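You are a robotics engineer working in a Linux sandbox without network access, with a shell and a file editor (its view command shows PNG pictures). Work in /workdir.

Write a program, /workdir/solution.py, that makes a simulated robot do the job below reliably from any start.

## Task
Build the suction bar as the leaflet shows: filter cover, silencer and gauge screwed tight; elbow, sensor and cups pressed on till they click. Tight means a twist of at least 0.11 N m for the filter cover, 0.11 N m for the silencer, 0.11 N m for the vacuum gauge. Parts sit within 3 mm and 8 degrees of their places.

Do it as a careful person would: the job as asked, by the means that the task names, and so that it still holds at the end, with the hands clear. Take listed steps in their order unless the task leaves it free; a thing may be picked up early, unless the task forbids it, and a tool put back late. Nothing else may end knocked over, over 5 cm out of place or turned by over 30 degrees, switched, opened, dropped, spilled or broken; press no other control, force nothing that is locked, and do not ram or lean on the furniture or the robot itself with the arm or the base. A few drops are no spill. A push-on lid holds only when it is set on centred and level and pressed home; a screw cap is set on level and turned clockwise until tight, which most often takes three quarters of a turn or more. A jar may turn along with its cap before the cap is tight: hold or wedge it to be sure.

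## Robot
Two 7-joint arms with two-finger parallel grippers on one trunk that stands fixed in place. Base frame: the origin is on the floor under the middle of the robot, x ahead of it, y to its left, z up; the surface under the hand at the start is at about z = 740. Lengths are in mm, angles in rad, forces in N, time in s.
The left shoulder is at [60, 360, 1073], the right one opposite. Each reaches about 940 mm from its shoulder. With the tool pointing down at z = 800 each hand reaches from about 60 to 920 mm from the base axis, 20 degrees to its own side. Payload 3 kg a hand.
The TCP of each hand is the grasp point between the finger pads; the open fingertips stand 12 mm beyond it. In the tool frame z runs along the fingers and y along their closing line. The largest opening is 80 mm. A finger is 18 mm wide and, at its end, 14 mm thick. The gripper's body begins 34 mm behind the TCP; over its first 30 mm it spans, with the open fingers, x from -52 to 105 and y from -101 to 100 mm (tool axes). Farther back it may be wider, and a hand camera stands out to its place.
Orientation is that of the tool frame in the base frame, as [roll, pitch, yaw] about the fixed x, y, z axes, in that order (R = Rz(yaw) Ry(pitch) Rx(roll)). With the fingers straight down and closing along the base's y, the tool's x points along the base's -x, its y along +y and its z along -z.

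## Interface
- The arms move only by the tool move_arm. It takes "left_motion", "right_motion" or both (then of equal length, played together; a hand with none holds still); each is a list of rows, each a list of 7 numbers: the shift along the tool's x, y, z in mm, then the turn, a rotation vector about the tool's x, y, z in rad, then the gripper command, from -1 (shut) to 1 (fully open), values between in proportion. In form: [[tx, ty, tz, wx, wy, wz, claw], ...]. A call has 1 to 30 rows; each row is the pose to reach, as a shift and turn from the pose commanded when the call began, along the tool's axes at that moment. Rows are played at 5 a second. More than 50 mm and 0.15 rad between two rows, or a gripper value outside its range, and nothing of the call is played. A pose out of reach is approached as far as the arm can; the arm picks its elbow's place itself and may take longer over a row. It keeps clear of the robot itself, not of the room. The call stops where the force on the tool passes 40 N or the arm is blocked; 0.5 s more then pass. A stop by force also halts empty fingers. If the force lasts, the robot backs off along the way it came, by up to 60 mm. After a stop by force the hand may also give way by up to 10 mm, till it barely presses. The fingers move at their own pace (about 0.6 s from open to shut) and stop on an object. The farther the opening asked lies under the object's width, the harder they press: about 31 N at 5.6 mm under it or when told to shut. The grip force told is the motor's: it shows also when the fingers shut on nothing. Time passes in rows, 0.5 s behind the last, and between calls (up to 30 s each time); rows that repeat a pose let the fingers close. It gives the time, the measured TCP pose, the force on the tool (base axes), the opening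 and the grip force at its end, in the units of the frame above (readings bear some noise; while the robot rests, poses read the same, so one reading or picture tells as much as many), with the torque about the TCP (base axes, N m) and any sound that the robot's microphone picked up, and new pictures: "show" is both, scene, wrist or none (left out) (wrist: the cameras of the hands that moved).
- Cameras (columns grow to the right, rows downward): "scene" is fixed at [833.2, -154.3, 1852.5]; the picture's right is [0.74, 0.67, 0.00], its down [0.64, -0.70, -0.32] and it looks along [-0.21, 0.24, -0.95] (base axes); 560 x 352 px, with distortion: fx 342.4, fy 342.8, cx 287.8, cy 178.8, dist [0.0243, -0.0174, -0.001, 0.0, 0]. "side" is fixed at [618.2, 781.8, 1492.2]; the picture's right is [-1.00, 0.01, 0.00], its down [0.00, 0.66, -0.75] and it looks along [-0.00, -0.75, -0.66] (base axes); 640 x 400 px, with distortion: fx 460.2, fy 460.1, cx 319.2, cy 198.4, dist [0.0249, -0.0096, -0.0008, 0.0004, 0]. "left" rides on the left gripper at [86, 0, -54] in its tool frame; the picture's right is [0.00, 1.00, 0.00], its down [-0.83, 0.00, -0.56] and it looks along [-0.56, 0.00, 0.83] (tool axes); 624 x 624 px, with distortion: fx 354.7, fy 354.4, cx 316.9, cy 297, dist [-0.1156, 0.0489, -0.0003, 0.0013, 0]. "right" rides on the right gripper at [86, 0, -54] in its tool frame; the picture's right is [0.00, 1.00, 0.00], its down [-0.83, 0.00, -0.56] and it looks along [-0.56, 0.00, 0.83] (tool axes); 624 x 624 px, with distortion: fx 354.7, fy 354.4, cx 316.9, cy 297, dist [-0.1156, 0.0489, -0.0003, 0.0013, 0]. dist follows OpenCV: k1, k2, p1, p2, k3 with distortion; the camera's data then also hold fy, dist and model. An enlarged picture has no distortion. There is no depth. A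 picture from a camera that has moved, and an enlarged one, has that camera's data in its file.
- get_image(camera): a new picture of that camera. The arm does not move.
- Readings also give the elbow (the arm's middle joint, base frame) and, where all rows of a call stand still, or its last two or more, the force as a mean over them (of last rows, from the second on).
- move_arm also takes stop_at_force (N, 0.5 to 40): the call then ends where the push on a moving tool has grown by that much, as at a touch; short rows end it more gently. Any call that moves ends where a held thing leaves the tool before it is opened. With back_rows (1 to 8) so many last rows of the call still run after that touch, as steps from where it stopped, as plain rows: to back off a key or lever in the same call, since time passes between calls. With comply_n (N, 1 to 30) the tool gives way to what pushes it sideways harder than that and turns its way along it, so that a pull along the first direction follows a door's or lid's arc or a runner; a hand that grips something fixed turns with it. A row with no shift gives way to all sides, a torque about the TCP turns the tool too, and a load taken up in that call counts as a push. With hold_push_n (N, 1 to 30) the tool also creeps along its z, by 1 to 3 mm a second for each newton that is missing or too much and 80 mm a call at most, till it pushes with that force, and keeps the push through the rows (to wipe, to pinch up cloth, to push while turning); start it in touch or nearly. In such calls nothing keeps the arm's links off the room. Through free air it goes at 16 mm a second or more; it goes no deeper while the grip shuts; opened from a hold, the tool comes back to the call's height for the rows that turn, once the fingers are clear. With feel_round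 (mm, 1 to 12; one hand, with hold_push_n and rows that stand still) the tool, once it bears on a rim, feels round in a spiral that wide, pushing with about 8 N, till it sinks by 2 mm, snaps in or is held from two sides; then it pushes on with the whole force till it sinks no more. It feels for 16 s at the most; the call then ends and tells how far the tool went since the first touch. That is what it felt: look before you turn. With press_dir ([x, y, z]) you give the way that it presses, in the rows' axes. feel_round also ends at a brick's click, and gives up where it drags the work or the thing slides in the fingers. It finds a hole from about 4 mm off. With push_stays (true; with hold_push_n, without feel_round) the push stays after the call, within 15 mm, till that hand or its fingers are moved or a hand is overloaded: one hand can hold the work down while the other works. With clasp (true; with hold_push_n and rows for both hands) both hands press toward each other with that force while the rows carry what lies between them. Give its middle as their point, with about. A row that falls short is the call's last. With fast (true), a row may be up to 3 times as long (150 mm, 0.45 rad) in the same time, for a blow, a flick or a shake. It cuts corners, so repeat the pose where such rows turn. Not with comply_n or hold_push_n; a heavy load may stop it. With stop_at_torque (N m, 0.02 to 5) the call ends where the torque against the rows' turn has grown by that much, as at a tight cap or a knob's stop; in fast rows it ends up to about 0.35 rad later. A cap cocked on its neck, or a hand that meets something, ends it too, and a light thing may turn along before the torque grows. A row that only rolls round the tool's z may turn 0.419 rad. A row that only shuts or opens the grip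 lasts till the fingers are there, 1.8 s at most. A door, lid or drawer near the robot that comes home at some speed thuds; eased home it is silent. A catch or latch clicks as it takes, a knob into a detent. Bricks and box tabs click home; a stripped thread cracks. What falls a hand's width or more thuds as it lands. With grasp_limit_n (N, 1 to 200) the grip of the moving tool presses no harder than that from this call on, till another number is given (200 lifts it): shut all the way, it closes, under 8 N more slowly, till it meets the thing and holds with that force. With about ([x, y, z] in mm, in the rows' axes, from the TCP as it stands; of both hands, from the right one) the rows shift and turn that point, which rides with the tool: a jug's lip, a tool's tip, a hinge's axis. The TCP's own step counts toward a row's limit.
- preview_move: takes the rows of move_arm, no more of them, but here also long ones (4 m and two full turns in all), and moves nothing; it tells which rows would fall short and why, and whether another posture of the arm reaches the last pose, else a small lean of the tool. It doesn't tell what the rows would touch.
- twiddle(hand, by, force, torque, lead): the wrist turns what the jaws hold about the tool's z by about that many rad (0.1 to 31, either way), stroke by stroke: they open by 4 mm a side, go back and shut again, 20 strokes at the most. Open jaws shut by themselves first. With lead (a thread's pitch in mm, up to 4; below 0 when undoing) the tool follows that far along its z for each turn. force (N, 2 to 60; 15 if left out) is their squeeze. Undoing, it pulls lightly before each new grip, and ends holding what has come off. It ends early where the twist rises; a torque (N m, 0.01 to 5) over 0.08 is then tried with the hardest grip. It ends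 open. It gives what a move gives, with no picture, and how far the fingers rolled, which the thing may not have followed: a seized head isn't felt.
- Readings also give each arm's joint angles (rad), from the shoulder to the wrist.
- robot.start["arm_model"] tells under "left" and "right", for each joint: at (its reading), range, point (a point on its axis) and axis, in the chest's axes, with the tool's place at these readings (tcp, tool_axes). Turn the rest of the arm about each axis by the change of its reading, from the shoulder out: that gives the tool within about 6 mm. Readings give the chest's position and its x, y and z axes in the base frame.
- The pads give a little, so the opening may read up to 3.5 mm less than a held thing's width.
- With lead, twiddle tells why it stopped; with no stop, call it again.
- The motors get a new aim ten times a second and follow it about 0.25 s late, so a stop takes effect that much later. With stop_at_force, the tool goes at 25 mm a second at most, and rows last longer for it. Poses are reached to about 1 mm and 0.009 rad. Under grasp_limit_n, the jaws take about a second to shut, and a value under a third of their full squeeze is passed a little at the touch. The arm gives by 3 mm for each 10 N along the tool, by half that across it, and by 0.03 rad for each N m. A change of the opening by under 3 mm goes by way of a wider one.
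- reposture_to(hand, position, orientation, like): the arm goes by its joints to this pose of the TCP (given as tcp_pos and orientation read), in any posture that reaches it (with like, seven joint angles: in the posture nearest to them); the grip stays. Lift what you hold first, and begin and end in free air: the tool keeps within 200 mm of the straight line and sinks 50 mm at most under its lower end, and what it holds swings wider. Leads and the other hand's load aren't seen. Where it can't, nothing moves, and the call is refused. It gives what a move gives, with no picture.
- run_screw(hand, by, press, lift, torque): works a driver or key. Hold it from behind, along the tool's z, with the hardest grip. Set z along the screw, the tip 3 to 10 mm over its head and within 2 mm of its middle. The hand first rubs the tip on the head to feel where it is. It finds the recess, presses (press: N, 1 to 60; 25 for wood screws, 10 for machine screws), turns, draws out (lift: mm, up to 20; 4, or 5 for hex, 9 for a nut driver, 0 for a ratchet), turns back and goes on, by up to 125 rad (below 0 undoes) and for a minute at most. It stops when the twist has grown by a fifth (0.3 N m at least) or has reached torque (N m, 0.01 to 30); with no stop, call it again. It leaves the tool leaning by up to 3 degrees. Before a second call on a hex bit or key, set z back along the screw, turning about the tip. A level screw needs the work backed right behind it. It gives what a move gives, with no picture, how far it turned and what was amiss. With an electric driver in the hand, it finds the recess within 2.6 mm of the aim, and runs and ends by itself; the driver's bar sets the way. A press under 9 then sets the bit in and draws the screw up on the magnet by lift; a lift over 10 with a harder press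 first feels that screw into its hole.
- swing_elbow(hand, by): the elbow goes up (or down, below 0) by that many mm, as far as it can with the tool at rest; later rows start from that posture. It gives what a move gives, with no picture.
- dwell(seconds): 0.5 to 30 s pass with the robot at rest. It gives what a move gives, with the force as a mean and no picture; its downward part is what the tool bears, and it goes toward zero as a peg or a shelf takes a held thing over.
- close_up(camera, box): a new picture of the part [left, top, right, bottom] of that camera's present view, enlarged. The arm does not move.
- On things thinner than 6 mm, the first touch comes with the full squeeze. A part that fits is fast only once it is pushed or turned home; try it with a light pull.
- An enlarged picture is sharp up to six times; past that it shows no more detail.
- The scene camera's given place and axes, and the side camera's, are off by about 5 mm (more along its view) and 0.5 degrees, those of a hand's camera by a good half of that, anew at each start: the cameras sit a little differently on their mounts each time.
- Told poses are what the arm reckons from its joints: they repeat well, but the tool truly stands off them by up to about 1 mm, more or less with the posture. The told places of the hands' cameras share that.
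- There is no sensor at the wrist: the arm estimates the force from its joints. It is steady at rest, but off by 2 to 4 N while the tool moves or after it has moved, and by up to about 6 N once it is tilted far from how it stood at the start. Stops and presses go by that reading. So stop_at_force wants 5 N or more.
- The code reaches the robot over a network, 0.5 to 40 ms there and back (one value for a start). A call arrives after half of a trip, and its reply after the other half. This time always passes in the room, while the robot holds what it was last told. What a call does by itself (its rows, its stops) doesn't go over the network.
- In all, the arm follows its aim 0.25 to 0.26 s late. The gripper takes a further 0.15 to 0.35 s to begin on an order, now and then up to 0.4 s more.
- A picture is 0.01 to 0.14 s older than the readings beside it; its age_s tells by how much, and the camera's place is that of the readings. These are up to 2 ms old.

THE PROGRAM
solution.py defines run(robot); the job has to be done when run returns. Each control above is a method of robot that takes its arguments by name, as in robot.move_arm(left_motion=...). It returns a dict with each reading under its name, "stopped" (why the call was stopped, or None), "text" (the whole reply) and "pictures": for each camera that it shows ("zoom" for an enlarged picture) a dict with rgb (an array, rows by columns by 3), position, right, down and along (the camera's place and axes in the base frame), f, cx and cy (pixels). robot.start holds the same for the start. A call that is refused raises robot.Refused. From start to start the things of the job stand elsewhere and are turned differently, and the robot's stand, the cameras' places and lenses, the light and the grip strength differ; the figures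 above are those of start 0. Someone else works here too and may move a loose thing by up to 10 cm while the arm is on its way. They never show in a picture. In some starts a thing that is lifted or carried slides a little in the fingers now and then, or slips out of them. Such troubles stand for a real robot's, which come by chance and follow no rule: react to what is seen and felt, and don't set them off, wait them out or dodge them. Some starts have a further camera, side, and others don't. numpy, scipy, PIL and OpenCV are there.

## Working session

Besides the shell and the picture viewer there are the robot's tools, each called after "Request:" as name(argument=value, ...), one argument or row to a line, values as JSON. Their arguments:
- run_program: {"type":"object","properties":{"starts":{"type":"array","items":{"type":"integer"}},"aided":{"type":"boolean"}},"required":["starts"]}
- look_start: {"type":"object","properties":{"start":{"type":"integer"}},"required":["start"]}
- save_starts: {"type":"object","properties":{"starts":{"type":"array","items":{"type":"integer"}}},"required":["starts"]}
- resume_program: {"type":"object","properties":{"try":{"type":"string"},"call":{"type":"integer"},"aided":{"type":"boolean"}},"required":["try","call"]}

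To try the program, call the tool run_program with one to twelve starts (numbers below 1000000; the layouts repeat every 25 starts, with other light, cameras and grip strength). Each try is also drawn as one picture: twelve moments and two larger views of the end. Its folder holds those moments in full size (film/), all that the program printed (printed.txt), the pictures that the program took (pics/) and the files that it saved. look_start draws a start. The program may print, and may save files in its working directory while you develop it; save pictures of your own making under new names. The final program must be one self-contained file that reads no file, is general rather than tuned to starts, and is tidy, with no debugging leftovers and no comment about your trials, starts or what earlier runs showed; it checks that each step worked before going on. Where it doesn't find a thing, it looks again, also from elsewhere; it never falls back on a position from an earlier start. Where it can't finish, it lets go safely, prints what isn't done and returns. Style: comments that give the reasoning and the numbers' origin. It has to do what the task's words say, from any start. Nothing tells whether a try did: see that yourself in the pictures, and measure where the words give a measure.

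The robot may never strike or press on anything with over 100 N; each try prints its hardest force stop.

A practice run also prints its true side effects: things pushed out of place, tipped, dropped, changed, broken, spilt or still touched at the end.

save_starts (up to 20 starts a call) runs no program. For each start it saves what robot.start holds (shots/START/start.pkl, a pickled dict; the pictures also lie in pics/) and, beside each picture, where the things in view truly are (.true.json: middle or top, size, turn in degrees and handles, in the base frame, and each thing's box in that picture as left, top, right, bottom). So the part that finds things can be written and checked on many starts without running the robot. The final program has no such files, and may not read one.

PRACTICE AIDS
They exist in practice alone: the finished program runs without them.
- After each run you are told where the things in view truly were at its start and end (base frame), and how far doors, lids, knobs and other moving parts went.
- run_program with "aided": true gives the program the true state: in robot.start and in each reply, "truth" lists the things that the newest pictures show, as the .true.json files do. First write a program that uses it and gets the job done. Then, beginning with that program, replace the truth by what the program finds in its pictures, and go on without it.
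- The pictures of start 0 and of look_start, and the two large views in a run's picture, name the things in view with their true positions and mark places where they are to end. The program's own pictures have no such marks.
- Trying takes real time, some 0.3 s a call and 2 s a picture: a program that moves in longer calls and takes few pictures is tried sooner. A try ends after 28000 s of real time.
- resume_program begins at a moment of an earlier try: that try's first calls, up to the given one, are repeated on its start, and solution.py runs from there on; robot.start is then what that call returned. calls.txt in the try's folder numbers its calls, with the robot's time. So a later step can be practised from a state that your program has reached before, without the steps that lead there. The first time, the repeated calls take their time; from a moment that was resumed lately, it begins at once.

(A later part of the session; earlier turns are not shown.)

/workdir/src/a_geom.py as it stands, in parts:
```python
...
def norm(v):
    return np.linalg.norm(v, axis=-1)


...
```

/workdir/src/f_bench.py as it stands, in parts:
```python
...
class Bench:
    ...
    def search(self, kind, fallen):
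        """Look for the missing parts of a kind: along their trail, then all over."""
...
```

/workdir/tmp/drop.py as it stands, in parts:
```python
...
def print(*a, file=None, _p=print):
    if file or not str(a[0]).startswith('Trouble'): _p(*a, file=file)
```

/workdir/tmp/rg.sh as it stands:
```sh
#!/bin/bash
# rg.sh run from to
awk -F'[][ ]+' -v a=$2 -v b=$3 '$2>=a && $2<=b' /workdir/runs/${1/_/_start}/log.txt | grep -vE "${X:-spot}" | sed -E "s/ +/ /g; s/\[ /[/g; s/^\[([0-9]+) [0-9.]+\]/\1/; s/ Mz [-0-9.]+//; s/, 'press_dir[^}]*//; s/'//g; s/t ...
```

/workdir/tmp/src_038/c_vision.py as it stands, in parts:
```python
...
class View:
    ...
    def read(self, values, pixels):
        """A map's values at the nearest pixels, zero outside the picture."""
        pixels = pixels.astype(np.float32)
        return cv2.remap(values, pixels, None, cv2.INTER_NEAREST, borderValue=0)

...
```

```bash
cd /workdir; python tmp/sum.py '044*'; grep -h HOLDS runs/044*/log.txt | sed 's/.*HOLDS//' | tr '\n' ';'; echo; grep -n "left the tool" runs/044_start227/log.txt | cut -c1-200; grep -n "TROUBLE" runs/044_start230/log.txt | cut -c1-200
```

```text
044_211 snaps 6 [504  775] END cpu 136 MB 413 43:R-spring0.53 57:S-springT0.52 390:feel 409:feel 465:feel 472:R-cup0.44 481:down
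044_226 snaps 6 [502  774] END cpu 137 MB 412 82:ERR-H-spring[0.2 0.6 -2.7] 480:down
044_227 snaps 5 [1147 1812] END cpu 510 MB 413 93:S-springT0.54 486:down 498:THUD 498:STOP(the held thing left the tool) 498:T 499:THUD, THUD, THUD, THUD 583:I-cup0.10 586:I-cup0.27 656:T 739:I-cup0.28 742:I-cup0.10 818:T 901:I-cup0.11 904:I-cup0.28 981:T 1067:I-cup0.28 1070:I-cup0.00 1146:T
044_228 snaps 6 [538  860] END cpu 161 MB 425 135:STOP(the held thing left the tool) 135:T 158:I-bush0.93 426:feel 516:down
044_229 snaps 6 [536  862] END cpu 172 MB 401 75:ERR-R-spring[0.2 -1.7 2.7] 179:B0.64 321:B0.67 392:feel 411:feel 465:THUD 465:STOP(the held thing left the tool) 465:T 484:I-cup0.80 514:down
044_230 snaps 6 [522  824] END cpu 158 MB 415 90:H-spring0.71 185:B0.64 395:feel 461:T 471:I-cup0.84 500:down
044_231 snaps 6 [500  792] END cpu 145 MB 413 61:R-spring0.53 77:R-spring0.53 270:feel 388:feel 462:feel 478:down
044_232 snaps 6 [500  784] END cpu 144 MB 393 56:S-springT0.54 83:H-spring0.70 98:B0.65 388:feel 426:feel 478:down
 cover 99.0 -> 99.0; silencer 31.0 -> 31.0; gauge 147.0 -> 147.0; cover 97.0 -> 97.0; silencer 30.0 -> 30.0; gauge 144.0 -> 144.0; cover 30.0 -> 30.0; silencer 81.0 -> 81.0; gauge -123.0 -> -123.0; cover -42.0 -> -42.0; silencer 40.0 -> 40.0; gauge -121.0 -> -121.0; cover 107.0 -> 107.0; silencer 39.0 -> 39.0; gauge -125.0 -> -125.0; cover 94.0 -> 94.0; silencer 35.0 -> 35.0; gauge 152.0 -> 152.0; cover 131.0 -> 131.0; silencer 33.0 -> 33.0; gauge -128.0 -> -128.0; cover 35.0 -> 35.0; silencer 30.0 -> 30.0; gauge -125.0 -> -125.0;
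583:[498  747.9]      mv l 15 [673.   69.8 906.8] yaw 2.89 F [ 0.5  0.6 -0.5] J3 -0.03  Mz -0.09 w 0.0 18.3  STOP  the held thing left the tool HEARD thud
584:[498  747.9] TROUBLE the left hand was stopped on its way (stopped in row 8 (left hand): the held thing left the tool; the commanded pose is now the measured one)
540:[461  701.1] TROUBLE the hand does not get down to it
```

```bash
cd /workdir && W=210 tmp/rg.sh 044_227 474 503; echo ----; W=210 tmp/rg.sh 044_230 455 480; ls runs/044_start227/pics | sed -n '1,400p' | awk -F_ '$1>=490 && $1<=510' | tr '\n' ' '
```

```text
474 mv r 3 [832.7 93.1 897.1] yaw -2.45 F [2. -0.6 0.1] J3 -0.15 w 59.3 0.0 
475 SEATED cup True q 0.80 [0.5 -0.6 -0.3] tilt 0.1 TRUE d [-1. 0.1 1. ] tilt 0 vs 0
475 == SEAT 18 cup
475 PLAN right cost 0.0 [768.8 -316.6 779.5] [10. 0.] w 52+14 uplean -0
476 mv r 13 [768.3 -316.6 834.2] yaw -2.97 F [1.5 -0.1 -0.1] J3 -0.40 w 66.3 0.0 
477 RELOC cup 0.87 [768.6 -316.3 765.1] [-0.2 0.3 1.2 0. 0. -0.1] TRUE d [-0.6 -0.7 -0.1] tilt 0 vs 0
478 mv r 1 [768. -316.5 829.3] yaw -2.97 F [1. -0.4 1. ] J3 -0.40 w 66.3 0.0 
479 mv r 1 [768. -316.7 787.2] yaw -2.97 F [0.6 0.1 0.5] J3 -0.37 w 66.3 0.0 {@force: 10.0} 
480 mv r 2 [768.1 -316.9 785. ] yaw -2.97 F [0.4 -0.2 1.6] J3 -0.36 w 66.3 0.1 {@force: 10.0} 
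481 mv r 1 [768.1 -317. 785. ] yaw -2.97 F [0.4 -0.2 0.8] J3 -0.36 w 50.7 22.9 
482 mv r 2 [768. -317.1 809.5] yaw -2.97 F [0.4 -0.7 -0.6] J3 -0.38 w 50.7 22.5 
482 BERTH [624. 2. 756.8] s0 y0
483 HELD cup tool d [0.3 -0.2 0.1] swing -0.1 q 0.94 2s TRUE d [-0.4 0.2 0.5] tilt 0 vs 0
484 mv r 19 [623. 1.4 827.7] yaw -2.60 F [0.2 -1. 0.2] J3 -0.28 w 50.7 23.0 
485 mv r 1 [623.6 1.5 782.9] yaw -2.60 F [0.3 -0.1 0. ] J3 -0.25 w 50.7 23.0 {@force: 10.0} 
486 mv r 5 [623.5 1.3 777.1] yaw -2.60 F [1.1 0.1 0.5] J3 -0.25 w 50.7 22.8 {@force: 7.0} STOP F 
486 DOWN [623.9 1.4 757.1] s0 [31. -0.1]
487 mv r 1 [623.5 1.3 777.1] yaw -2.61 F [0.8 0.4 0.2] J3 -0.25 w 58.5 0.1 {grasp_limit_n: 200} 
488 mv r 3 [623. 0.6 816.8] yaw -2.61 F [0.6 1.3 -0.7] J3 -0.26 w 58.5 0.1 
488 == SEAT 18 cup
488 PLAN left cost 0.2 [623.9 1.4 772.6] [-20. -8.] w 52+14 uplean -8
489 mv r 15 [559. -480.7 985.3] yaw 2.87 F [0.6 0.6 -0.8] J3 -0.72 w 58.5 0.0 
490 swing r [559. -480.2 984.9] J3 -0.72 w 58.5 0.1 
491 mv l 14 [622.6 1.3 825.4] yaw 2.79 F [1.1 0.9 1.1] J3 -0.00 w 65.8 0.0 
492 RELOC cup 0.83 [623.3 1. 756.8] [-0.5 -0.4 -0.3 0. -0.1 -20. ] TRUE d [-0.3 0. 0.2] tilt 0 vs 0
493 mv l 1 [622.2 1.5 821. ] yaw 2.79 F [1.2 -0.5 1.3] J3 -0.01 w 65.8 0.2 
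494 mv l 1 [623. 1.1 778.4] yaw 2.79 F [0.3 -0.1 2. ] J3 -0.01 w 65.8 0.0 {@force: 10.0} 
495 mv l 2 [622.9 1. 775.6] yaw 2.79 F [-0.1 -1.3 1.7] J3 -0.01 w 65.8 0.0 {@force: 10.0} 
496 mv l 1 [622.9 0.9 775.5] yaw 2.79 F [1. -0.8 1.2] J3 -0.01 w 49.7 23.2 
497 mv l 2 [622.8 0.9 799.2] yaw 2.79 F [0.6 -0.7 -0.2] J3 -0.01 w 49.7 23.0 
498 mv l 15 [673. 69.8 906.8] yaw 2.89 F [0.5 0.6 -0.5] J3 -0.03 w 0.0 18.3 STOP the held thing left the tool HEARD thud
498 TROUBLE the left hand was stopped on its way (stopped in row 8 (left hand): the held thing left the tool; the commanded pose is now the measured one)
499 mv l 1 [672.1 67.4 907.9] yaw 2.88 F [-0.1 -0.3 0.6] J3 -0.03 w 59.0 0.0 {grasp_limit_n: 200} HEARD thud, thud, thud, thud
500 mv l 3 [671.2 65.2 949. ] yaw 2.88 F [1.1 -0.3 0.6] J3 -0.02 w 59.0 0.0 
500 SEARCH cup True [673.5 69.7 902.8]
501 mv l 2 [677.2 48.7 941.6] yaw 2.67 F [-0.7 -0.6 1.4] J3 0.03 w 80.1 0.0 
----
455 mv r 1 [833.7 3.9 855.8] yaw -2.62 F [-2. -1. 0.4] J3 0.06 w 58.8 0.1 {grasp_limit_n: 200} 
456 mv r 3 [833.9 4. 896.2] yaw -2.62 F [-0.1 0.5 1.1] J3 0.06 w 58.8 0.1 
457 SEATED cup True q 0.75 [0.5 0.1 0.3] tilt 0.2 TRUE d [-0.6 0.4 0.6] tilt 0 vs 0
457 == SEAT 17 cup
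457 PLAN right cost 8.1 [919.8 -321. 779.9] [40. -35.] w 52+14 uplean -35
458 mv r 11 [917.8 -322.4 834.4] yaw -2.44 F [-1.6 -1. -0.1] J3 0.41 w 66.0 0.0 
459 RELOC cup 0.77 [919. -320.6 766.4] [-0.8 0.5 2. 0.1 0. 3. ] TRUE d [-1. -0.4 -1.4] tilt 0 vs 0
460 mv r 1 [917.9 -322.1 830. ] yaw -2.44 F [0. -0.3 0.1] J3 0.41 w 66.0 0.0 
461 mv r 1 [917.6 -321.9 822.5] yaw -2.44 F [-1.2 0.2 1.1] J3 0.41 w 66.0 0.0 {@force: 10.0} STOP F 
461 TROUBLE the hand does not get down to it
462 mv r 1 [916.8 -322.4 821.8] yaw -2.45 F [-1. -0.1 1.3] J3 0.41 w 66.0 0.1 {grasp_limit_n: 200} 
463 mv r 3 [917.1 -322.9 860.8] yaw -2.45 F [-1.8 -1.7 0.3] J3 0.41 w 66.0 0.0 
463 SEARCH cup True [919. -320.6 766.4]
464 mv r 9 [833.5 -343. 939.7] yaw -3.12 F [-0.7 -0.8 -0.1] J3 -0.01 w 79.9 0.1 
466 mv r 7 [851.5 -254.7 890.8] yaw 2.35 F [-1.5 -1.6 0.3] J3 -0.19 w 79.9 0.0 
468 mv r 12 [852.5 -387.3 890.5] yaw -2.35 F [-2.5 -0.6 -0.6] J3 0.19 w 79.9 0.0 
470 mv r 19 [910.3 -320.7 890.2] yaw 0.01 F [-0.9 -1.7 1.8] J3 0.38 w 79.9 0.0 
471 IDENT cup 0.84 [918.3 -320.3 766.2] s0 14s TRUE d [-0.3 -0.7 -1.2] tilt 0 vs 0
471 SEARCHED missing 0 [918.3 -320.3 766.2] s0 TRUE d [-0.3 -0.7 -1.2] tilt 0 vs 0
471 == SEAT 17 cup
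471 PLAN right cost 10.5 [920.5 -242.6 779.9] [40. -35.] w 52+14 uplean -35
472 mv r 25 [919.2 -244.1 833.4] yaw -2.44 F [-1.3 -0.2 1.1] J3 0.36 w 66.0 0.0 
473 RELOC cup 0.77 [919.1 -242.8 765. ] [-1.5 -0.1 0.6 0.1 0.1 0.3] TRUE d [-0.1 -0.2 -0. ] tilt 0 vs 0
474 mv r 1 [917.6 -244.2 829.2] yaw -2.44 F [-1.1 -0.8 0.9] J3 0.36 w 66.0 0.0 
475 mv r 1 [916.8 -244. 786.2] yaw -2.44 F [-0.9 -0.6 0.6] J3 0.36 w 66.0 0.0 {@force: 10.0} 
476 mv r 2 [918. -244. 783.8] yaw -2.44 F [-1.6 -1.1 1.8] J3 0.36 w 66.0 0.1 {@force: 10.0} 
477 mv r 1 [918. -244.1 783.6] yaw -2.44 F [-1.3 -0.5 2.2] J3 0.36 w 50.3 29.0 
478 mv r 2 [917.9 -243.7 807.9] yaw -2.44 F [-0.7 -1.5 1. ] J3 0.36 w 50.0 28.8 
479 mv r 21 [834. 93.5 879.3] yaw -2.44 F [-1.6 0.1 -0.3] J3 0.07 w 50.3 28.5 
480 LBAR q 0.83 [0.2 0.3 0.1 0.2 0.3 0. ]
490_right.json 490_right.png 491_zoom.json 491_zoom.png 500_zoom.json 500_zoom.png 503_zoom.json 503_zoom.png 
```

View /workdir/runs/044_start227/film.png

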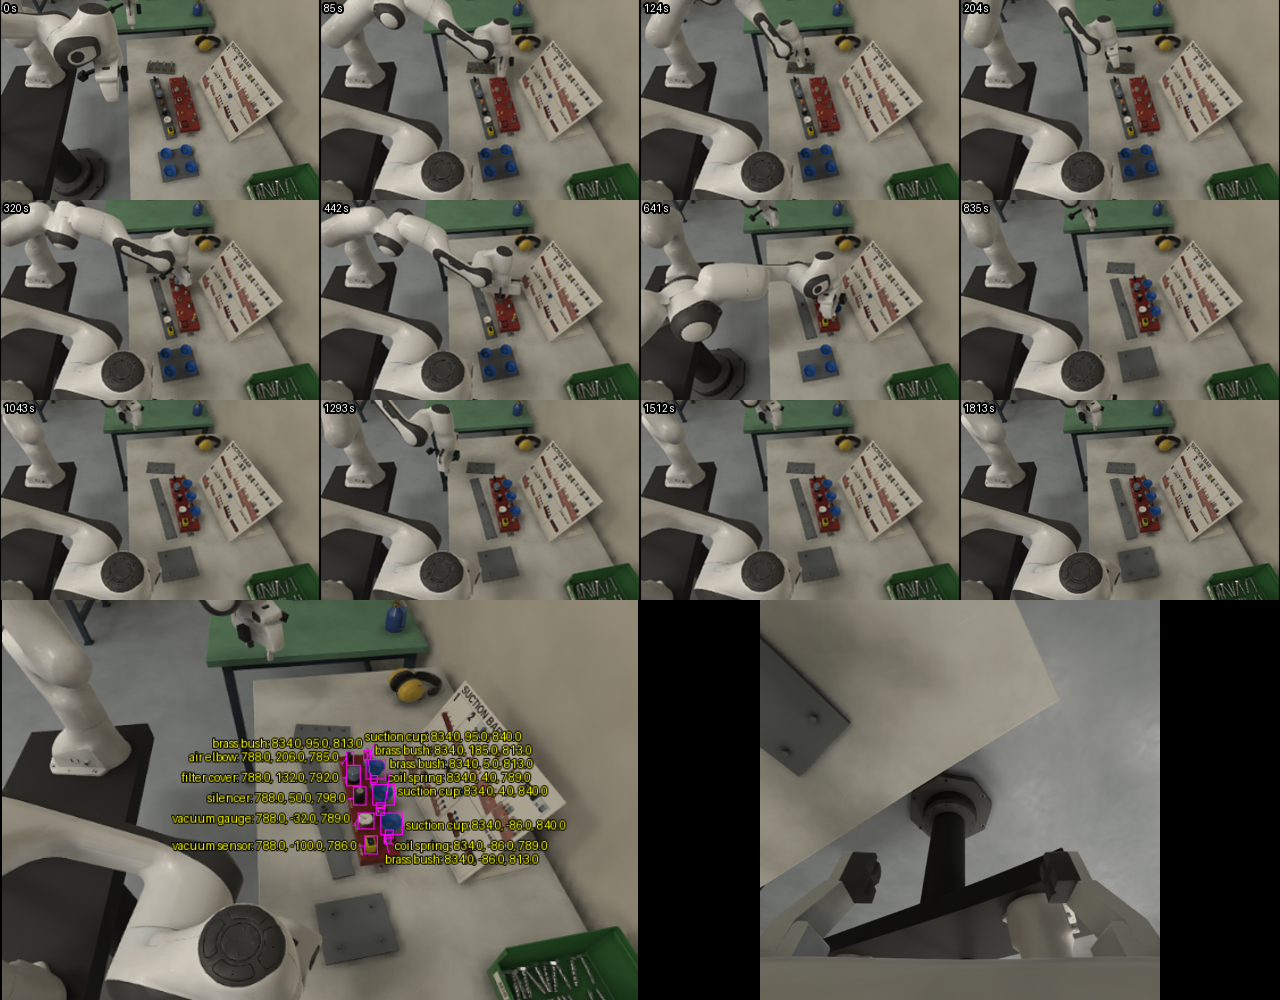

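```bash
cd /workdir && cat > tmp/drops.py <<'EOF'
import glob,re,sys,numpy as np
for f in sorted(glob.glob('runs/%s/log.txt'%(sys.argv[1] if len(sys.argv)>1 else '*'))):
    L=open(f).read().split('\n')
    for i,l in enumerate(L):
        if 'STOP' in l and 'left the tool' in l:
            m=re.search(r'mv (\w) +(\d+) \[([^\]]+)\]',l); p=np.array(m[3].split(),float)
            prev=next((re.search(r'mv %s +(\d+) \[([^\]]+)\]'%m[1],x) for x in L[i-1::-1] if re.search(r'mv %s '%m[1],x)),None)
            p0=np.array(prev[2].split(),float)
            row=re.search(r'row (\d+)',L[i+1]); kind=None; q=None
            for x in L[i:]:
                k=re.search(r'SEARCH (\w+)',x)
                if k and not kind: kind=k[1]
                k=re.search(r'SEARCHED missing (\d) *(\[([^\]]+)\] (s\d+))?',x)
                if k: q=np.array(k[3].split(),float) if k[1]=='0' and k[3] else None; s=k[4]; break
            print(f.split('/')[1], kind, 'row',row and row[1],'/',m[2],'from',p0.round(),'at',p.round(),'->',None if q is None else (q.round(),s,'d',round(float(np.linalg.norm((q-p)[:2])))))
EOF
python tmp/drops.py | sed 's/array//; s/  */ /g' | cut -c1-170; cat src/e_plan.py | sed -n 1,110p
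```

```text
011_start1 None row 14 / 15 from [890. 322. 790.] at [839. -38. 861.] -> None
023_start27 bush row 7 / 11 from [650. 344. 789.] at [706. 295. 864.] -> (([696., 335., 755.]), 's0', 'd', 41)
023_start27 sensor row 7 / 8 from [ 713. -127. 804.] at [790. -99. 881.] -> (([704., -38., 757.]), 's90', 'd', 105)
025_start35 sensor row 8 / 9 from [708. 3. 778.] at [709. 3. 866.] -> (([700., -38., 755.]), 's180', 'd', 42)
025_start36 bush row 8 / 11 from [712. 378. 790.] at [774. 277. 864.] -> (([713., 378., 757.]), 's0', 'd', 118)
025_start40 bush row 8 / 25 from [713. 2. 777.] at [ 713. 2. 1021.] -> (([732., -16., 748.]), 's90', 'd', 26)
025_start40 bush row 8 / 15 from [869. 320. 790.] at [859. 202. 865.] -> (([848., 331., 758.]), 's90', 'd', 129)
025_start42 cup row 1 / 1 from [711. 10. 805.] at [711. 2. 784.] -> (([727., -24., 756.]), 's66', 'd', 31)
036_start56 bush row 16 / 19 from [793. 321. 788.] at [733. -48. 864.] -> (([682., 94., 750.]), 's90', 'd', 151)
036_start57 gauge row 7 / 13 from [ 667. -135. 804.] at [721. -81. 878.] -> (([ 576., -277., 758.]), 's87', 'd', 244)
039_start202 cup row 7 / 14 from [622. 4. 799.] at [664. 58. 908.] -> (([621., 4., 757.]), 's0', 'd', 69)
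039_start222 spring row 16 / 19 from [812. 396. 800.] at [734. 43. 872.] -> (([738., 173., 747.]), 's90', 'd', 130)
039_start224 gauge row 8 / 22 from [642. -47. 803.] at [674. -42. 877.] -> (([641., 10., 763.]), 's180', 'd', 62)
043_start206 bush row 4 / 13 from [676. 389. 789.] at [677. 389. 857.] -> (([676., 389., 756.]), 's0', 'd', 1)
043_start206 bush row 14 / 15 from [715. 366. 789.] at [800. 107. 863.] -> (([716., 196., 749.]), 's0', 'd', 123)
043_start206 bush row 9 / 20 from [795. 322. 788.] at [729. 255. 865.] -> (([796., 321., 756.]), 's0', 'd', 94)
043_start210 spring row 9 / 16 from [810. 360. 801.] at [728. 255. 874.] -> (([810., 360., 762.]), 's1', 'd', 134)
043_start224 spring row 8 / 19 from [852. 388. 800.] at [751. 281. 876.] -> (([853., 389., 762.]), 's0', 'd', 148)
043_start224 bush row 4 / 22 from [905. 346. 788.] at [905. 348. 858.] -> (([907., 345., 756.]), 's0', 'd', 4)
044_start227 cup row 8 / 15 from [623. 1. 799.] at [673. 70. 907.] -> None
044_start228 bush row 16 / 18 from [795. 343. 788.] at [756. 33. 861.] -> (([734., 141., 748.]), 's1', 'd', 110)
044_start229 cup row 9 / 20 from [ 741. -295. 808.] at [ 731. -191. 907.] -> (([ 788., -335., 757.]), 's65', 'd', 155)
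# ------------------------------------------------------------------ planning

LEANS = np.radians([0, 6, 12, 18, 24, 30, 36, 42, 48, 54, -8, -16, -22, -26, -30, -35])
APPROACH = 14.0  # where there is room, the jaws come down open by this much more than a part's width


@dataclass(eq=False)
class Part:
    kind: Kind
    T: np.ndarray      # its pose as last seen
    seat: Seat = None  # the seat that it is on, fast or not

    @property
    def middle(self):
        return self.kind.middle(self.T)

    @property
    def upset(self):
        """0 on its foot, 1 on its side, 2 on its head; a hand can tip it by one such step at a time."""
        return int(slant(self.T) > 0.1) + int(slant(self.T) > 2.3)


@dataclass
class Grasp:
    hand: Hand
    part: Part
    cost: float
    stances: np.ndarray  # all that hold the part alike; the one to take comes first
    held: np.ndarray     # the part's pose in the tool's frame
    width: float
    square: bool         # whether the pads meet the part squarely; if not, it turns as they close
    opening: float = 0.0

    @property
    def stance(self):
        return self.stances[0]

    @property
    def carried(self):
        return self.hand.T @ self.held

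    @property
    def firm(self):
        """Whether the jaws are shut on the part; its width may read up to 3.5 mm less than it is."""
        return self.hand.opening == 0 and (self.width - 5.5 if self.square else 2) < self.hand.width < self.width + 2.5


@dataclass
class Obstacles:
    """What the hand has to keep clear of: points on the things, a level, and stances that have failed."""
    cloud: np.ndarray
    floor: float
    failed: list = ()

    def around(self, part):
        """The same for a hand that comes straight down to a part, and stays over what that lies on."""
        level, near = part.kind.lowest(part.T), self.cloud[norm(self.cloud[:, :2] - part.middle[:2]) < 130]
        swept = np.vstack([self.cloud] + [near - depth * UP for depth in range(12, 60, 12)])
        swept = swept[swept[:, 2] > level + 3]
        _, distinct = np.unique(np.round(swept / 2) @ (1e6, 1e3, 1), return_index=True)
        return Obstacles(swept[distinct], max(self.floor, level), self.failed)

    def clearance(self, stances, opening):
        """The narrowest gap, up to 50 mm, that the hand leaves in each of the stances."""
        axes, pinches, gap = tool_axes(stances), stances[:, :3], np.full(len(stances), 50.0)
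        for low, high in np.array((gripper_shape(opening) + WRIST).boxes, float):
            middles, half = pinches + axes @ ((low + high) / 2 - PINCH * UP), (high - low) / 2
            least, most = middles - np.abs(axes) @ half, middles + np.abs(axes) @ half
            if high[2] < -30:  # only the fingers may go down to the floor's level
                gap = np.minimum(gap, least[:, 2] - self.floor)
            near, margin = self.cloud, gap.max()
            for i in (2, 1, 0):
                near = near[(near[:, i] > least[:, i].min() - margin) & (near[:, i] < most[:, i].max() + margin)]
            local = axes.transpose(0, 2, 1) @ (near.T - middles[:, :, None])
            gap = np.minimum(gap, (np.abs(local) - half[:, None]).max(1).min(1, initial=50))
            if gap.max() < 0:
                break
        return gap


def easiest(hand, choices, opening, obstacles, after):
    """Of (cost, stances) choices, the stance with most room and least strain: (its cost, it), or (inf, None)."""
    best = np.inf, None
    for cost, stances in choices:
        stances = hand.unwound(stances)
        stances = stances[(hand.stretch(stances) < FULL_STRETCH) & (np.abs(hand.roll(stances)) < ROLL_RANGE)]
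        if len(stances) and cost < best[0]:
            gap = obstacles.clearance(stances, opening)
            cost = (cost + ((hand.stretch(stances) - EASY_STRETCH).clip(0) / 8) ** 2
                    + ((10 - gap).clip(0) / 3) ** 2 + (stances[:, 4] / 0.45) ** 2
                    + 0.2 * np.abs(hand.roll(stances) - hand.roll(after)))
            for failed in obstacles.failed:
                cost += 15 * np.exp(-norm(np.c_[(stances - failed)[:, :3] / 10, wrap(stances - failed, np.pi)[:, 3:]]))
            cost[gap < 0] = np.inf
            if cost.min() < best[0]:
                best = cost.min(), stances[cost.argmin()]
    return best


def headroom(lean):
    """How high the pinch has to be for the corner of a fingertip, 8 mm on and 9 mm aside, to stay 1 mm up."""
    return 8 * np.cos(lean) + 9 * abs(np.sin(lean)) + 1


def square_pinches(kind, T):
    """Where the pads meet a part at T squarely: (cost, width, point, headings that all hold it alike)."""
    on_end = abs(T[2, 2]) > 0.97
    for rank, pinch in enumerate([*kind.pinches, Pinch(kind.height / 2, kind.height, UP)]):
        across = np.cross(T[:3, 2], UP) if pinch.line is None else T[:3, :3] @ pinch.line
        point = apply(T, pinch.height * UP) + pinch.middle * across
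```

```bash
cd /workdir && cp -r src tmp/src_044 && cat tmp/ed.py && sed -n '/^class Kind/,/^class Seat/p' src/b_models.py && grep -n "^TABLE\|^TRAY\|^STEM_TOP\|^BAR_SIZE\|_PORT" src/b_models.py | head; grep -n "by_the_front\|via\|hanging" tmp/*.py src/*.py | grep -v "solution_\|src_0"; sed -n 1,60p tmp/b_plan.py
```

```text
def sub(f,a,b,c=1):
    f='/workdir/src/'+f if '/' not in f else f
    import glob
    f=glob.glob(f+'*')[0]
    s=open(f).read(); assert a in s,(f,a); open(f,'w').write(s.replace(a,b,c))
def between(f,a,b,new):
    """replace from the start of a up to (not including) b"""
    import glob
    f=glob.glob(('/workdir/src/'+f if '/' not in f else f)+'*')[0]
    s=open(f).read(); i=s.index(a); j=s.index(b,i+len(a)) if b else len(s); open(f,'w').write(s[:i]+new+s[j:])
class Kind:
    """A kind of part: what it looks like, how it can be held and how it can lie."""
    name: str
    shape: Shape
    radius: float
    height: float
    patches: list              # its colours, the most telling one first
    pinches: list              # the best one first
    ups: list                  # what may point up, in its frame, after a fall
    period: float = 0.0        # where its turn matters: the turn after which it is the same again
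    phases: int = 1            # where it does not: how many turns must still be tried to match its edges
    reversible: bool = False   # both ends are alike
    stand: Shape = None        # the peg or holder that it has on its tray

    @property
    def extent(self):
        return max(self.radius, self.height / 2)

    def middle(self, T):
        return apply(T, self.height / 2 * UP)

    def lowest(self, T):
        return apply(T, self.shape.cloud)[:, 2].min()


def spout_ring(r, y):
    """A circle round the elbow's spout, which points along y, as the leaflet shows it on the bar."""
    return circle(r, y)[:, [0, 2, 1]] + 21 * UP


def elbow_shape():
    shape = turned((8, 0), (8, 13), (8, 27), (6, 30), rings=[0, 1, 3]) + rings((4.3, 0))
    for y0, y1, r in ((8, 17, 6.5), (17, 20, 7)):
        shape += wire([(0, y0, 21), (0, y1, 21)], r) + wire(spout_ring(7, y1))
    return shape + block(4.5, 6.5, 16.5, 25.5, (0, 13.5))


def peg(r):
    return turned((r, 0), (r, 11), rings=[])


ACROSS, LENGTHWISE = (1, 0, 0), (0, 1, 0)
SPRING = Kind(
    "spring", Coil(7.2, 0.97, [1, 3, 7, 11, 15, 19, 23, 27, 29]), 8.2, 30,
    [side("ribbed", 7, 7, 15, 23), face("ribbed", 5, 27, "always")],
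    [Pinch(24.5, 16.4), Pinch(27, 16.4), Pinch(19, 16.4)], tipped(90), phases=8, reversible=True, stand=peg(3.5))
BUSH = Kind(
    "bush", turned((10, 0), (10, 18), rings=[0, 1], bore=5.3)
    + rings((6.15, 0), (5.33, 0.8), (5.33, 17.2), (6.15, 18)), 10, 18,
    [side("brass", 10, 5, 13), face("brass", 8, 18), face("dark", 1.5, 18)],
    [Pinch(13, 20), Pinch(15, 20)], tipped(90), reversible=True, stand=peg(4))
FILTER = Kind(
    "filter", turned((10, 0), (10, 26), rings=[0, 1], bore=4.5) + rings((5.2, 0), (5.2, 26)), 10, 26,
    [side("white", 10, 6, 13, 20), face("white", 7.5, 26), face("dark", 1, 26)],
    [Pinch(19, 20), Pinch(22, 20)], tipped(90), reversible=True, stand=peg(4))
CARTRIDGE = Kind(
    "ejector cartridge", turned((4.8, 0), (6, 1.3), (6, 34.5), (4.8, 36), rings=[0, 1, 3])
    + rings((6, 5.7), (6, 7.5), (6, 28.2), (6, 30)), 6, 36,
    [side("orange", 6, 19, 24), face("orange", 3, 36)],
    [Pinch(28.5, 12), Pinch(31, 12), Pinch(22, 12)], tipped(90), reversible=True, stand=peg(8))
COVER = Kind(
    "filter cover", turned((18.5, 0), (18.5, 12), (17.5, 12), (17.5, 41), rings=[0, 2, 3]), 17.5, 42,
    [side("pale blue", 17.5, 26, 35), face("pale blue", 10, 42), side("black", 18.5, 5), face("black", 17, 0, "foot")],
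    [Pinch(33, 35), Pinch(36, 35), Pinch(23, 35), Pinch(7, 37)], tipped(91.5, 180))
SILENCER = Kind(
    "silencer", turned((15, 0), (15, 36), (13, 38), rings=[0, 1, 2]) + rings((10, 38.15), (11.5, 0)), 15, 38,
    [side("black", 15, 8, 18, 28), face("black", 6, 0, "foot"), face("black", 12.5, 38), face("grey", 6, 38)],
    [Pinch(28, 30), Pinch(31, 30), Pinch(20, 30), Pinch(8, 30)], tipped(90, 180))
GAUGE = Kind(
    "gauge", turned((9, 0), (9, 13), (18, 13), (20, 15), (20, 31), (19, 32), rings=[0, 3, 4, 5])
    + rings((17.8, 32.2), (5.5, 0)), 20, 32,
    [face("white", 10, 32), side("brass", 9, 3, where="neck"), face("brass", 7.3, 0, "foot"), face("dark", 0.5, 33),
     side("steel", 20, 23)],
    [Pinch(28, 40), Pinch(23, 40), Pinch(19, 40), Pinch(2.5, 18)], tipped(53.5, 90, 180))
SENSOR = Kind(
    "sensor", rounded_block(11, 15, 32, 1.5) + wire(rectangle(8, 12, 32.1)), 15, 32,
    [side("yellow", 11, 8, 16), face("yellow", 5.5, 0, "foot"), face("dark", 5.5, 32)],
    [Pinch(z, width, line) for z in (26, 29, 18, 7) for width, line in ((30, LENGTHWISE), (22, ACROSS))],
    [*tipped(90, -90, 180), (0, 1, 0), (0, -1, 0)], period=np.pi)
ELBOW = Kind(
    "elbow", elbow_shape(), 8, 30,
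    [side("black", 7, 18, 24), side("brass", 8, 3, 8), ("blue", "always", spout_ring(5.5, 19)[::12])],
    [Pinch(22, 16, ACROSS), Pinch(25, 16, ACROSS), Pinch(27.5, 16, ACROSS), Pinch(22, 28, LENGTHWISE, 6), Pinch(5, 16)],
    [*tipped(90, -90, 180), (0, -0.78, 0.62)], period=2 * np.pi)
CUP = Kind(
    "cup", turned((11, 0), (11, 15), (20, 19), (13, 22), (26, 33), (26, 35), rings=[0, 2, 4, 5])
    + rings((24, 35), (5.5, 0)), 26, 35,
    [side("blue", 12, 20, 30), face("blue", 22, 34), face("blue", 22, 30, "foot")],
    [Pinch(33, 52), Pinch(5.5, 22), Pinch(2, 22)], tipped(65.5, 180))


# The size of each tray, and the slots on it where the parts are laid out.
TRAYS = [
    ((180, 100, TRAY), [(kind, (46 * (i - 1.5), y)) for i in range(4) for kind, y in ((SPRING, 26), (BUSH, -26))]),
    ((420, 56, TRAY), [(kind, (60 * (i - 3), 0))
                       for i, kind in enumerate((ELBOW, FILTER, COVER, CARTRIDGE, SILENCER, GAUGE, SENSOR))]),
    ((158, 136, TRAY), [(CUP, (x, y)) for x in (-45, 45) for y in (-39, 39)]),
]


@dataclass(eq=False)
class Seat:
6:TABLE = 740.0  # height of the table as the task gives it; the bar's pose refines it
7:TRAY = 8.0     # thickness of the trays
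10:AIR_PORT, FILTER_PORT, EJECTOR_PORT, GAUGE_PORT, SENSOR_PORT = (
12:BAR_SIZE, STEM_TOP = (100, 360, 30), 93
17:    + turned((4, 30), (4, 40), (3, 41), at=AIR_PORT, rings=[0, 1, 2])
18:    + turned((14.1, 30), (14.1, 38.5), (4, 40), (4, 53), (3, 54), at=FILTER_PORT, rings=[3, 4])
19:    + turned((10.8, 30), (10.8, 47), (9.8, 48), at=EJECTOR_PORT, rings=[1])
20:    + turned((5, 33), (5, 42), (4, 44), at=GAUGE_PORT, rings=[2]) + hexagon(8.06, 33, GAUGE_PORT)
21:    + wire(rectangle(14.36, 18.3, 36.65, SENSOR_PORT)) + wire(rectangle(14.36, 18.3, 30, SENSOR_PORT))
22:    + block(14.36, 18.3, 30, 36.65, SENSOR_PORT)
tmp/e2.py:78:between('f_','    def go(','    def park(','''    def go(self, hand, stance, hanging=12, via=()):
tmp/e2.py:79:        """Bring a hand to a stance, the other one out of its way; hanging mm stand out below the pinch."""
tmp/e2.py:83:        hand.travel(stance, self.skyline + hanging + 12, via)
tmp/e2.py:85:    def by_the_front(self, start, end):
tmp/e2.py:195:between('d_','    def travel(','        stopped = self.move(*over','''    def travel(self, stance, height, via=()):
tmp/e2.py:198:        way = np.array([here[:2], *via, stance[:2]])
tmp/e2.py:200:        corners = [np.r_[corner, height, (here + (stance - here) * so_far / done[-1])[3:]] for corner, so_far in zip(via, done)]
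tmp/e2.py:239:        hanging = norm(apply(grasp.held, grasp.part.kind.shape.cloud) - PINCH * UP).max()
tmp/e2.py:240:        bench.go(grasp.hand, stance, hanging, bench.by_the_front(grasp.hand.stance, stance))
tmp/e4.py:9:sub('d_','''    def travel(self, stance, height, via=()):
tmp/e4.py:12:''','''    def travel(self, stance, skyline, hanging=12, via=()):
tmp/e4.py:13:        """Go to a stance over a skyline, with hanging mm below the pinch, by way of any corners. Make sure of arriving."""
tmp/e4.py:15:        height = skyline + 12 + max(hanging, draught(here), draught(stance))
tmp/e4.py:17:sub('f_','''    def go(self, hand, stance, hanging=12, via=()):
tmp/e4.py:18:        """Bring a hand to a stance, the other one out of its way; hanging mm stand out below the pinch."""''','''    def go(self, hand, stance, **how):
tmp/e4.py:20:sub('f_','hand.travel(stance, self.skyline + hanging + 12, via)','hand.travel(stance, self.skyline, **how)')
tmp/e4.py:22:sub('g_','stance, hanging, bench.by','stance, hanging=hanging, via=bench.by')
tmp/f_job_old.py:44:    def go(self, hand, stance, hanging=12):
tmp/f_job_old.py:45:        """Bring a hand to a stance, the other one out of its way; hanging mm stand out below the pinch."""
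tmp/f_job_old.py:49:        hand.travel(stance, self.skyline + hanging + 12)
tmp/f_job_old.py:210:        self.go(hand, raised(stance, way + HOVER), hanging=stance[2] - self.table - seat.home)
tmp/f_job_old.py:288:        self.go(hand, raised(stance, 15), hanging=part.kind.height)
tmp/t_vp.py:6:print(b.by_the_front(np.array([880,363,790,0,0]),np.array([834,-86,870,0,0])),b.by_the_front(np.array([650,363,790,0,0]),np.array([834,186,870,0,0])),b.by_the_front(np.array([900,-180,790,0,0]),np.array([600,0,870,0,0])))
tmp/t_vp.py:8:try: h.travel(np.array([834,-86,870,1,.3]),860,b.by_the_front(np.array([880,363,790,0,0]),np.array([834,-86,870,0,0])))
src/d_hand.py:171:    def travel(self, stance, skyline, hanging=12, via=()):
src/d_hand.py:172:        """Go to a stance over a skyline, with hanging mm below the pinch, and by way of any corners."""
src/d_hand.py:176:            height = skyline + 12 + max(hanging, draught(here), draught(stance))
src/d_hand.py:177:            done = np.cumsum(norm(np.diff([here[:2], *via, stance[:2]], axis=0)))
src/d_hand.py:179:                       for corner, so_far in zip(via, done)]
src/d_hand.py:186:            miss, via = inverse(self.aim) @ self.T, ()
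src/f_bench.py:102:    def by_the_front(self, start, end):
src/g_job.py:59:        hanging = norm(apply(grasp.held, grasp.part.kind.shape.cloud) - PINCH * UP).max()
src/g_job.py:60:        bench.go(grasp.hand, stance, hanging=hanging, via=bench.by_the_front(grasp.hand.stance, stance))
# planner benchmark with ideal execution: b_plan.py N [kinds]
exec(open('/workdir/tmp/lib.py').read())
import os,collections,multiprocessing
S=list(pickle.load(open('/workdir/tmp/states.pkl','rb')).values())
class PH(Hand):
    stance=None
    def __init__(s,name):
        s.name=name; s.outward=1 if name=='left' else -1; s.shoulder=np.array([60,360*s.outward,1073.]); s.stance=np.array([560,480*s.outward,980,0,0.])
def scene(seed,kinds):
    rng=np.random.default_rng(seed); st=S[rng.integers(len(S))]
    i=rng.choice([i for i,s in enumerate(SEATS) if not kinds or s.kind.name.split()[-1] in kinds]); seat=SEATS[i]; kind=seat.kind
    b=Bench.__new__(Bench); b.bar=st['bar']; b.scenery=st['scenery']; b.bare=st['bare']; b.trail={}; b.trays=st['trays']; b.failed=[]; b.hands=[PH('right'),PH('left')]
    b.loose=[Part(KN[n],T) for n,T in st['loose']]; b.fitted={}
    for s in SEATS[:i+1]:
        p=min([p for p in b.loose if p.kind is s.kind],key=lambda p:p.T[0,3]); b.loose.remove(p)
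        if s is not seat: b.fitted[s]=Part(s.kind,b.home(s),s)
    a,c=p.T[:2,3],b.home(seat)[:2,3]
    way=along(np.c_[[a,(min(a[0],735),np.clip(a[1],-170,270)+.01),(735,c[1]),c],[0]*4],5)[0][:,:2]
    tree=KDTree(b.obstacles().cloud)
    R=rests(kind,True); R=[T for T in R if slant(T)>.1] if rng.random()<.8 else R[:1]
    sl=sorted({round(slant(T),2) for T in R}); w=np.array([.3 if x>3 else 1 for x in sl]); x=rng.choice(sl,p=w/w.sum()); R=[T for T in R if round(slant(T),2)==x]
    while True:
        T0=spin(rng.uniform(0,7))@R[rng.integers(len(R))]; at=way[rng.integers(len(way))]+rng.normal(0,35,2); d=rng.normal(0,1,2); d/=norm(d)
        for k in range(40):
            q=np.r_[at+2*k*d,0]; lv=0
            for size,T in [(BAR_SIZE,b.bar),*b.trays]:
                if np.max(np.abs(apply(inverse(T),q)[:2])-np.divide(size[:2],2))<0: lv=size[2]
            T=pose((*q[:2],b.table+lv))@T0; pts=apply(T,kind.shape.cloud)
            cl=b.obstacles().cloud; cl=cl[(cl[:,2]>b.table+lv+1)&(norm(cl[:,:2]-q[:2])<60)]
            inside=any(((np.abs(apply(inverse(B),pts)[:,:2])<np.divide(size[:2],2)).all(1)&(pts[:,2]<b.table+size[2]-.5)).any() for size,B in [(BAR_SIZE,b.bar),*b.trays])
            if not inside and (not len(cl) or cdist(cl,pts).min()>3.5) and q[0]>540: break
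        else: continue
        break
    b.loose.append(Part(kind,T)); return b,seat,b.loose[-1]
class Sim(Job):
    def __init__(s,b): s.bench=b; s.log=[]; s.grasp=None
    def pick(s,g,*a): s.bench.loose.remove(g.part); s.grasp=g; g.hand.stance=g.stance; s.log.append(f"{g.hand.name[0]} w{g.width:.0f} l{np.degrees(g.stance[4]):.0f} c{g.cost:.0f}"); s.used=g.part
    def set_down(s,berth):
        g=s.grasp; _,st=easiest(g.hand,onto_table(berth)(g),g.width+PLAY,s.bench.obstacles(),g.hand.stance)
        T=tool_pose(st)@g.held; k=g.part.kind; g.hand.stance=st
        R=[spin(a)@r for r in rests(k,True) for a in span(.13,.03)]
        r=min(R,key=lambda r:norm(r[:3,2]-T[:3,2])+.5*bool(k.period)*min(norm(r[:3,1]-T[:3,1]),norm(r[:3,1]+T[:3,1]) if k is SENSOR else 9))
        s.log.append(f"down {st[:2].round().astype(int)} l{np.degrees(st[4]):.0f} s{np.degrees(slant(T)):.0f}"); s.bench.loose.append(Part(k,pose((*k.middle(T)[:2],s.bench.table))@r))
    def set_on(s,seat): raise StopIteration
def one(a):
    seed,kinds=a; b,seat,part=scene(seed,kinds); j=Sim(b); p0=part.middle; s0=np.degrees(slant(part.T)); y0=np.degrees(bearing(part.T[:3,2])); t=time.time()
    others=[p for p in b.loose if p.kind is seat.kind and p is not part]
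    for p in others: p.kind=copy.copy(p.kind)
    ok=False
    for n in range(5):
        try: j.attempt(seat)
        except StopIteration: ok=True; break
        except Trouble as e: j.log.append(str(e)); break
    return seed,seat.kind.name.split()[-1],ok,n,p0,s0,y0,j.log,time.time()-t
if __name__=='__main__':
    N=int(sys.argv[1]); kinds=sys.argv[2:]
    out=multiprocessing.Pool(2).map(one,[(i,kinds) for i in range(N)],4)
    c=collections.defaultdict(list)
    for seed,k,ok,n,p,s,y,log,t in sorted(out,key=SECOND):
        c[k].append((ok,n))
```

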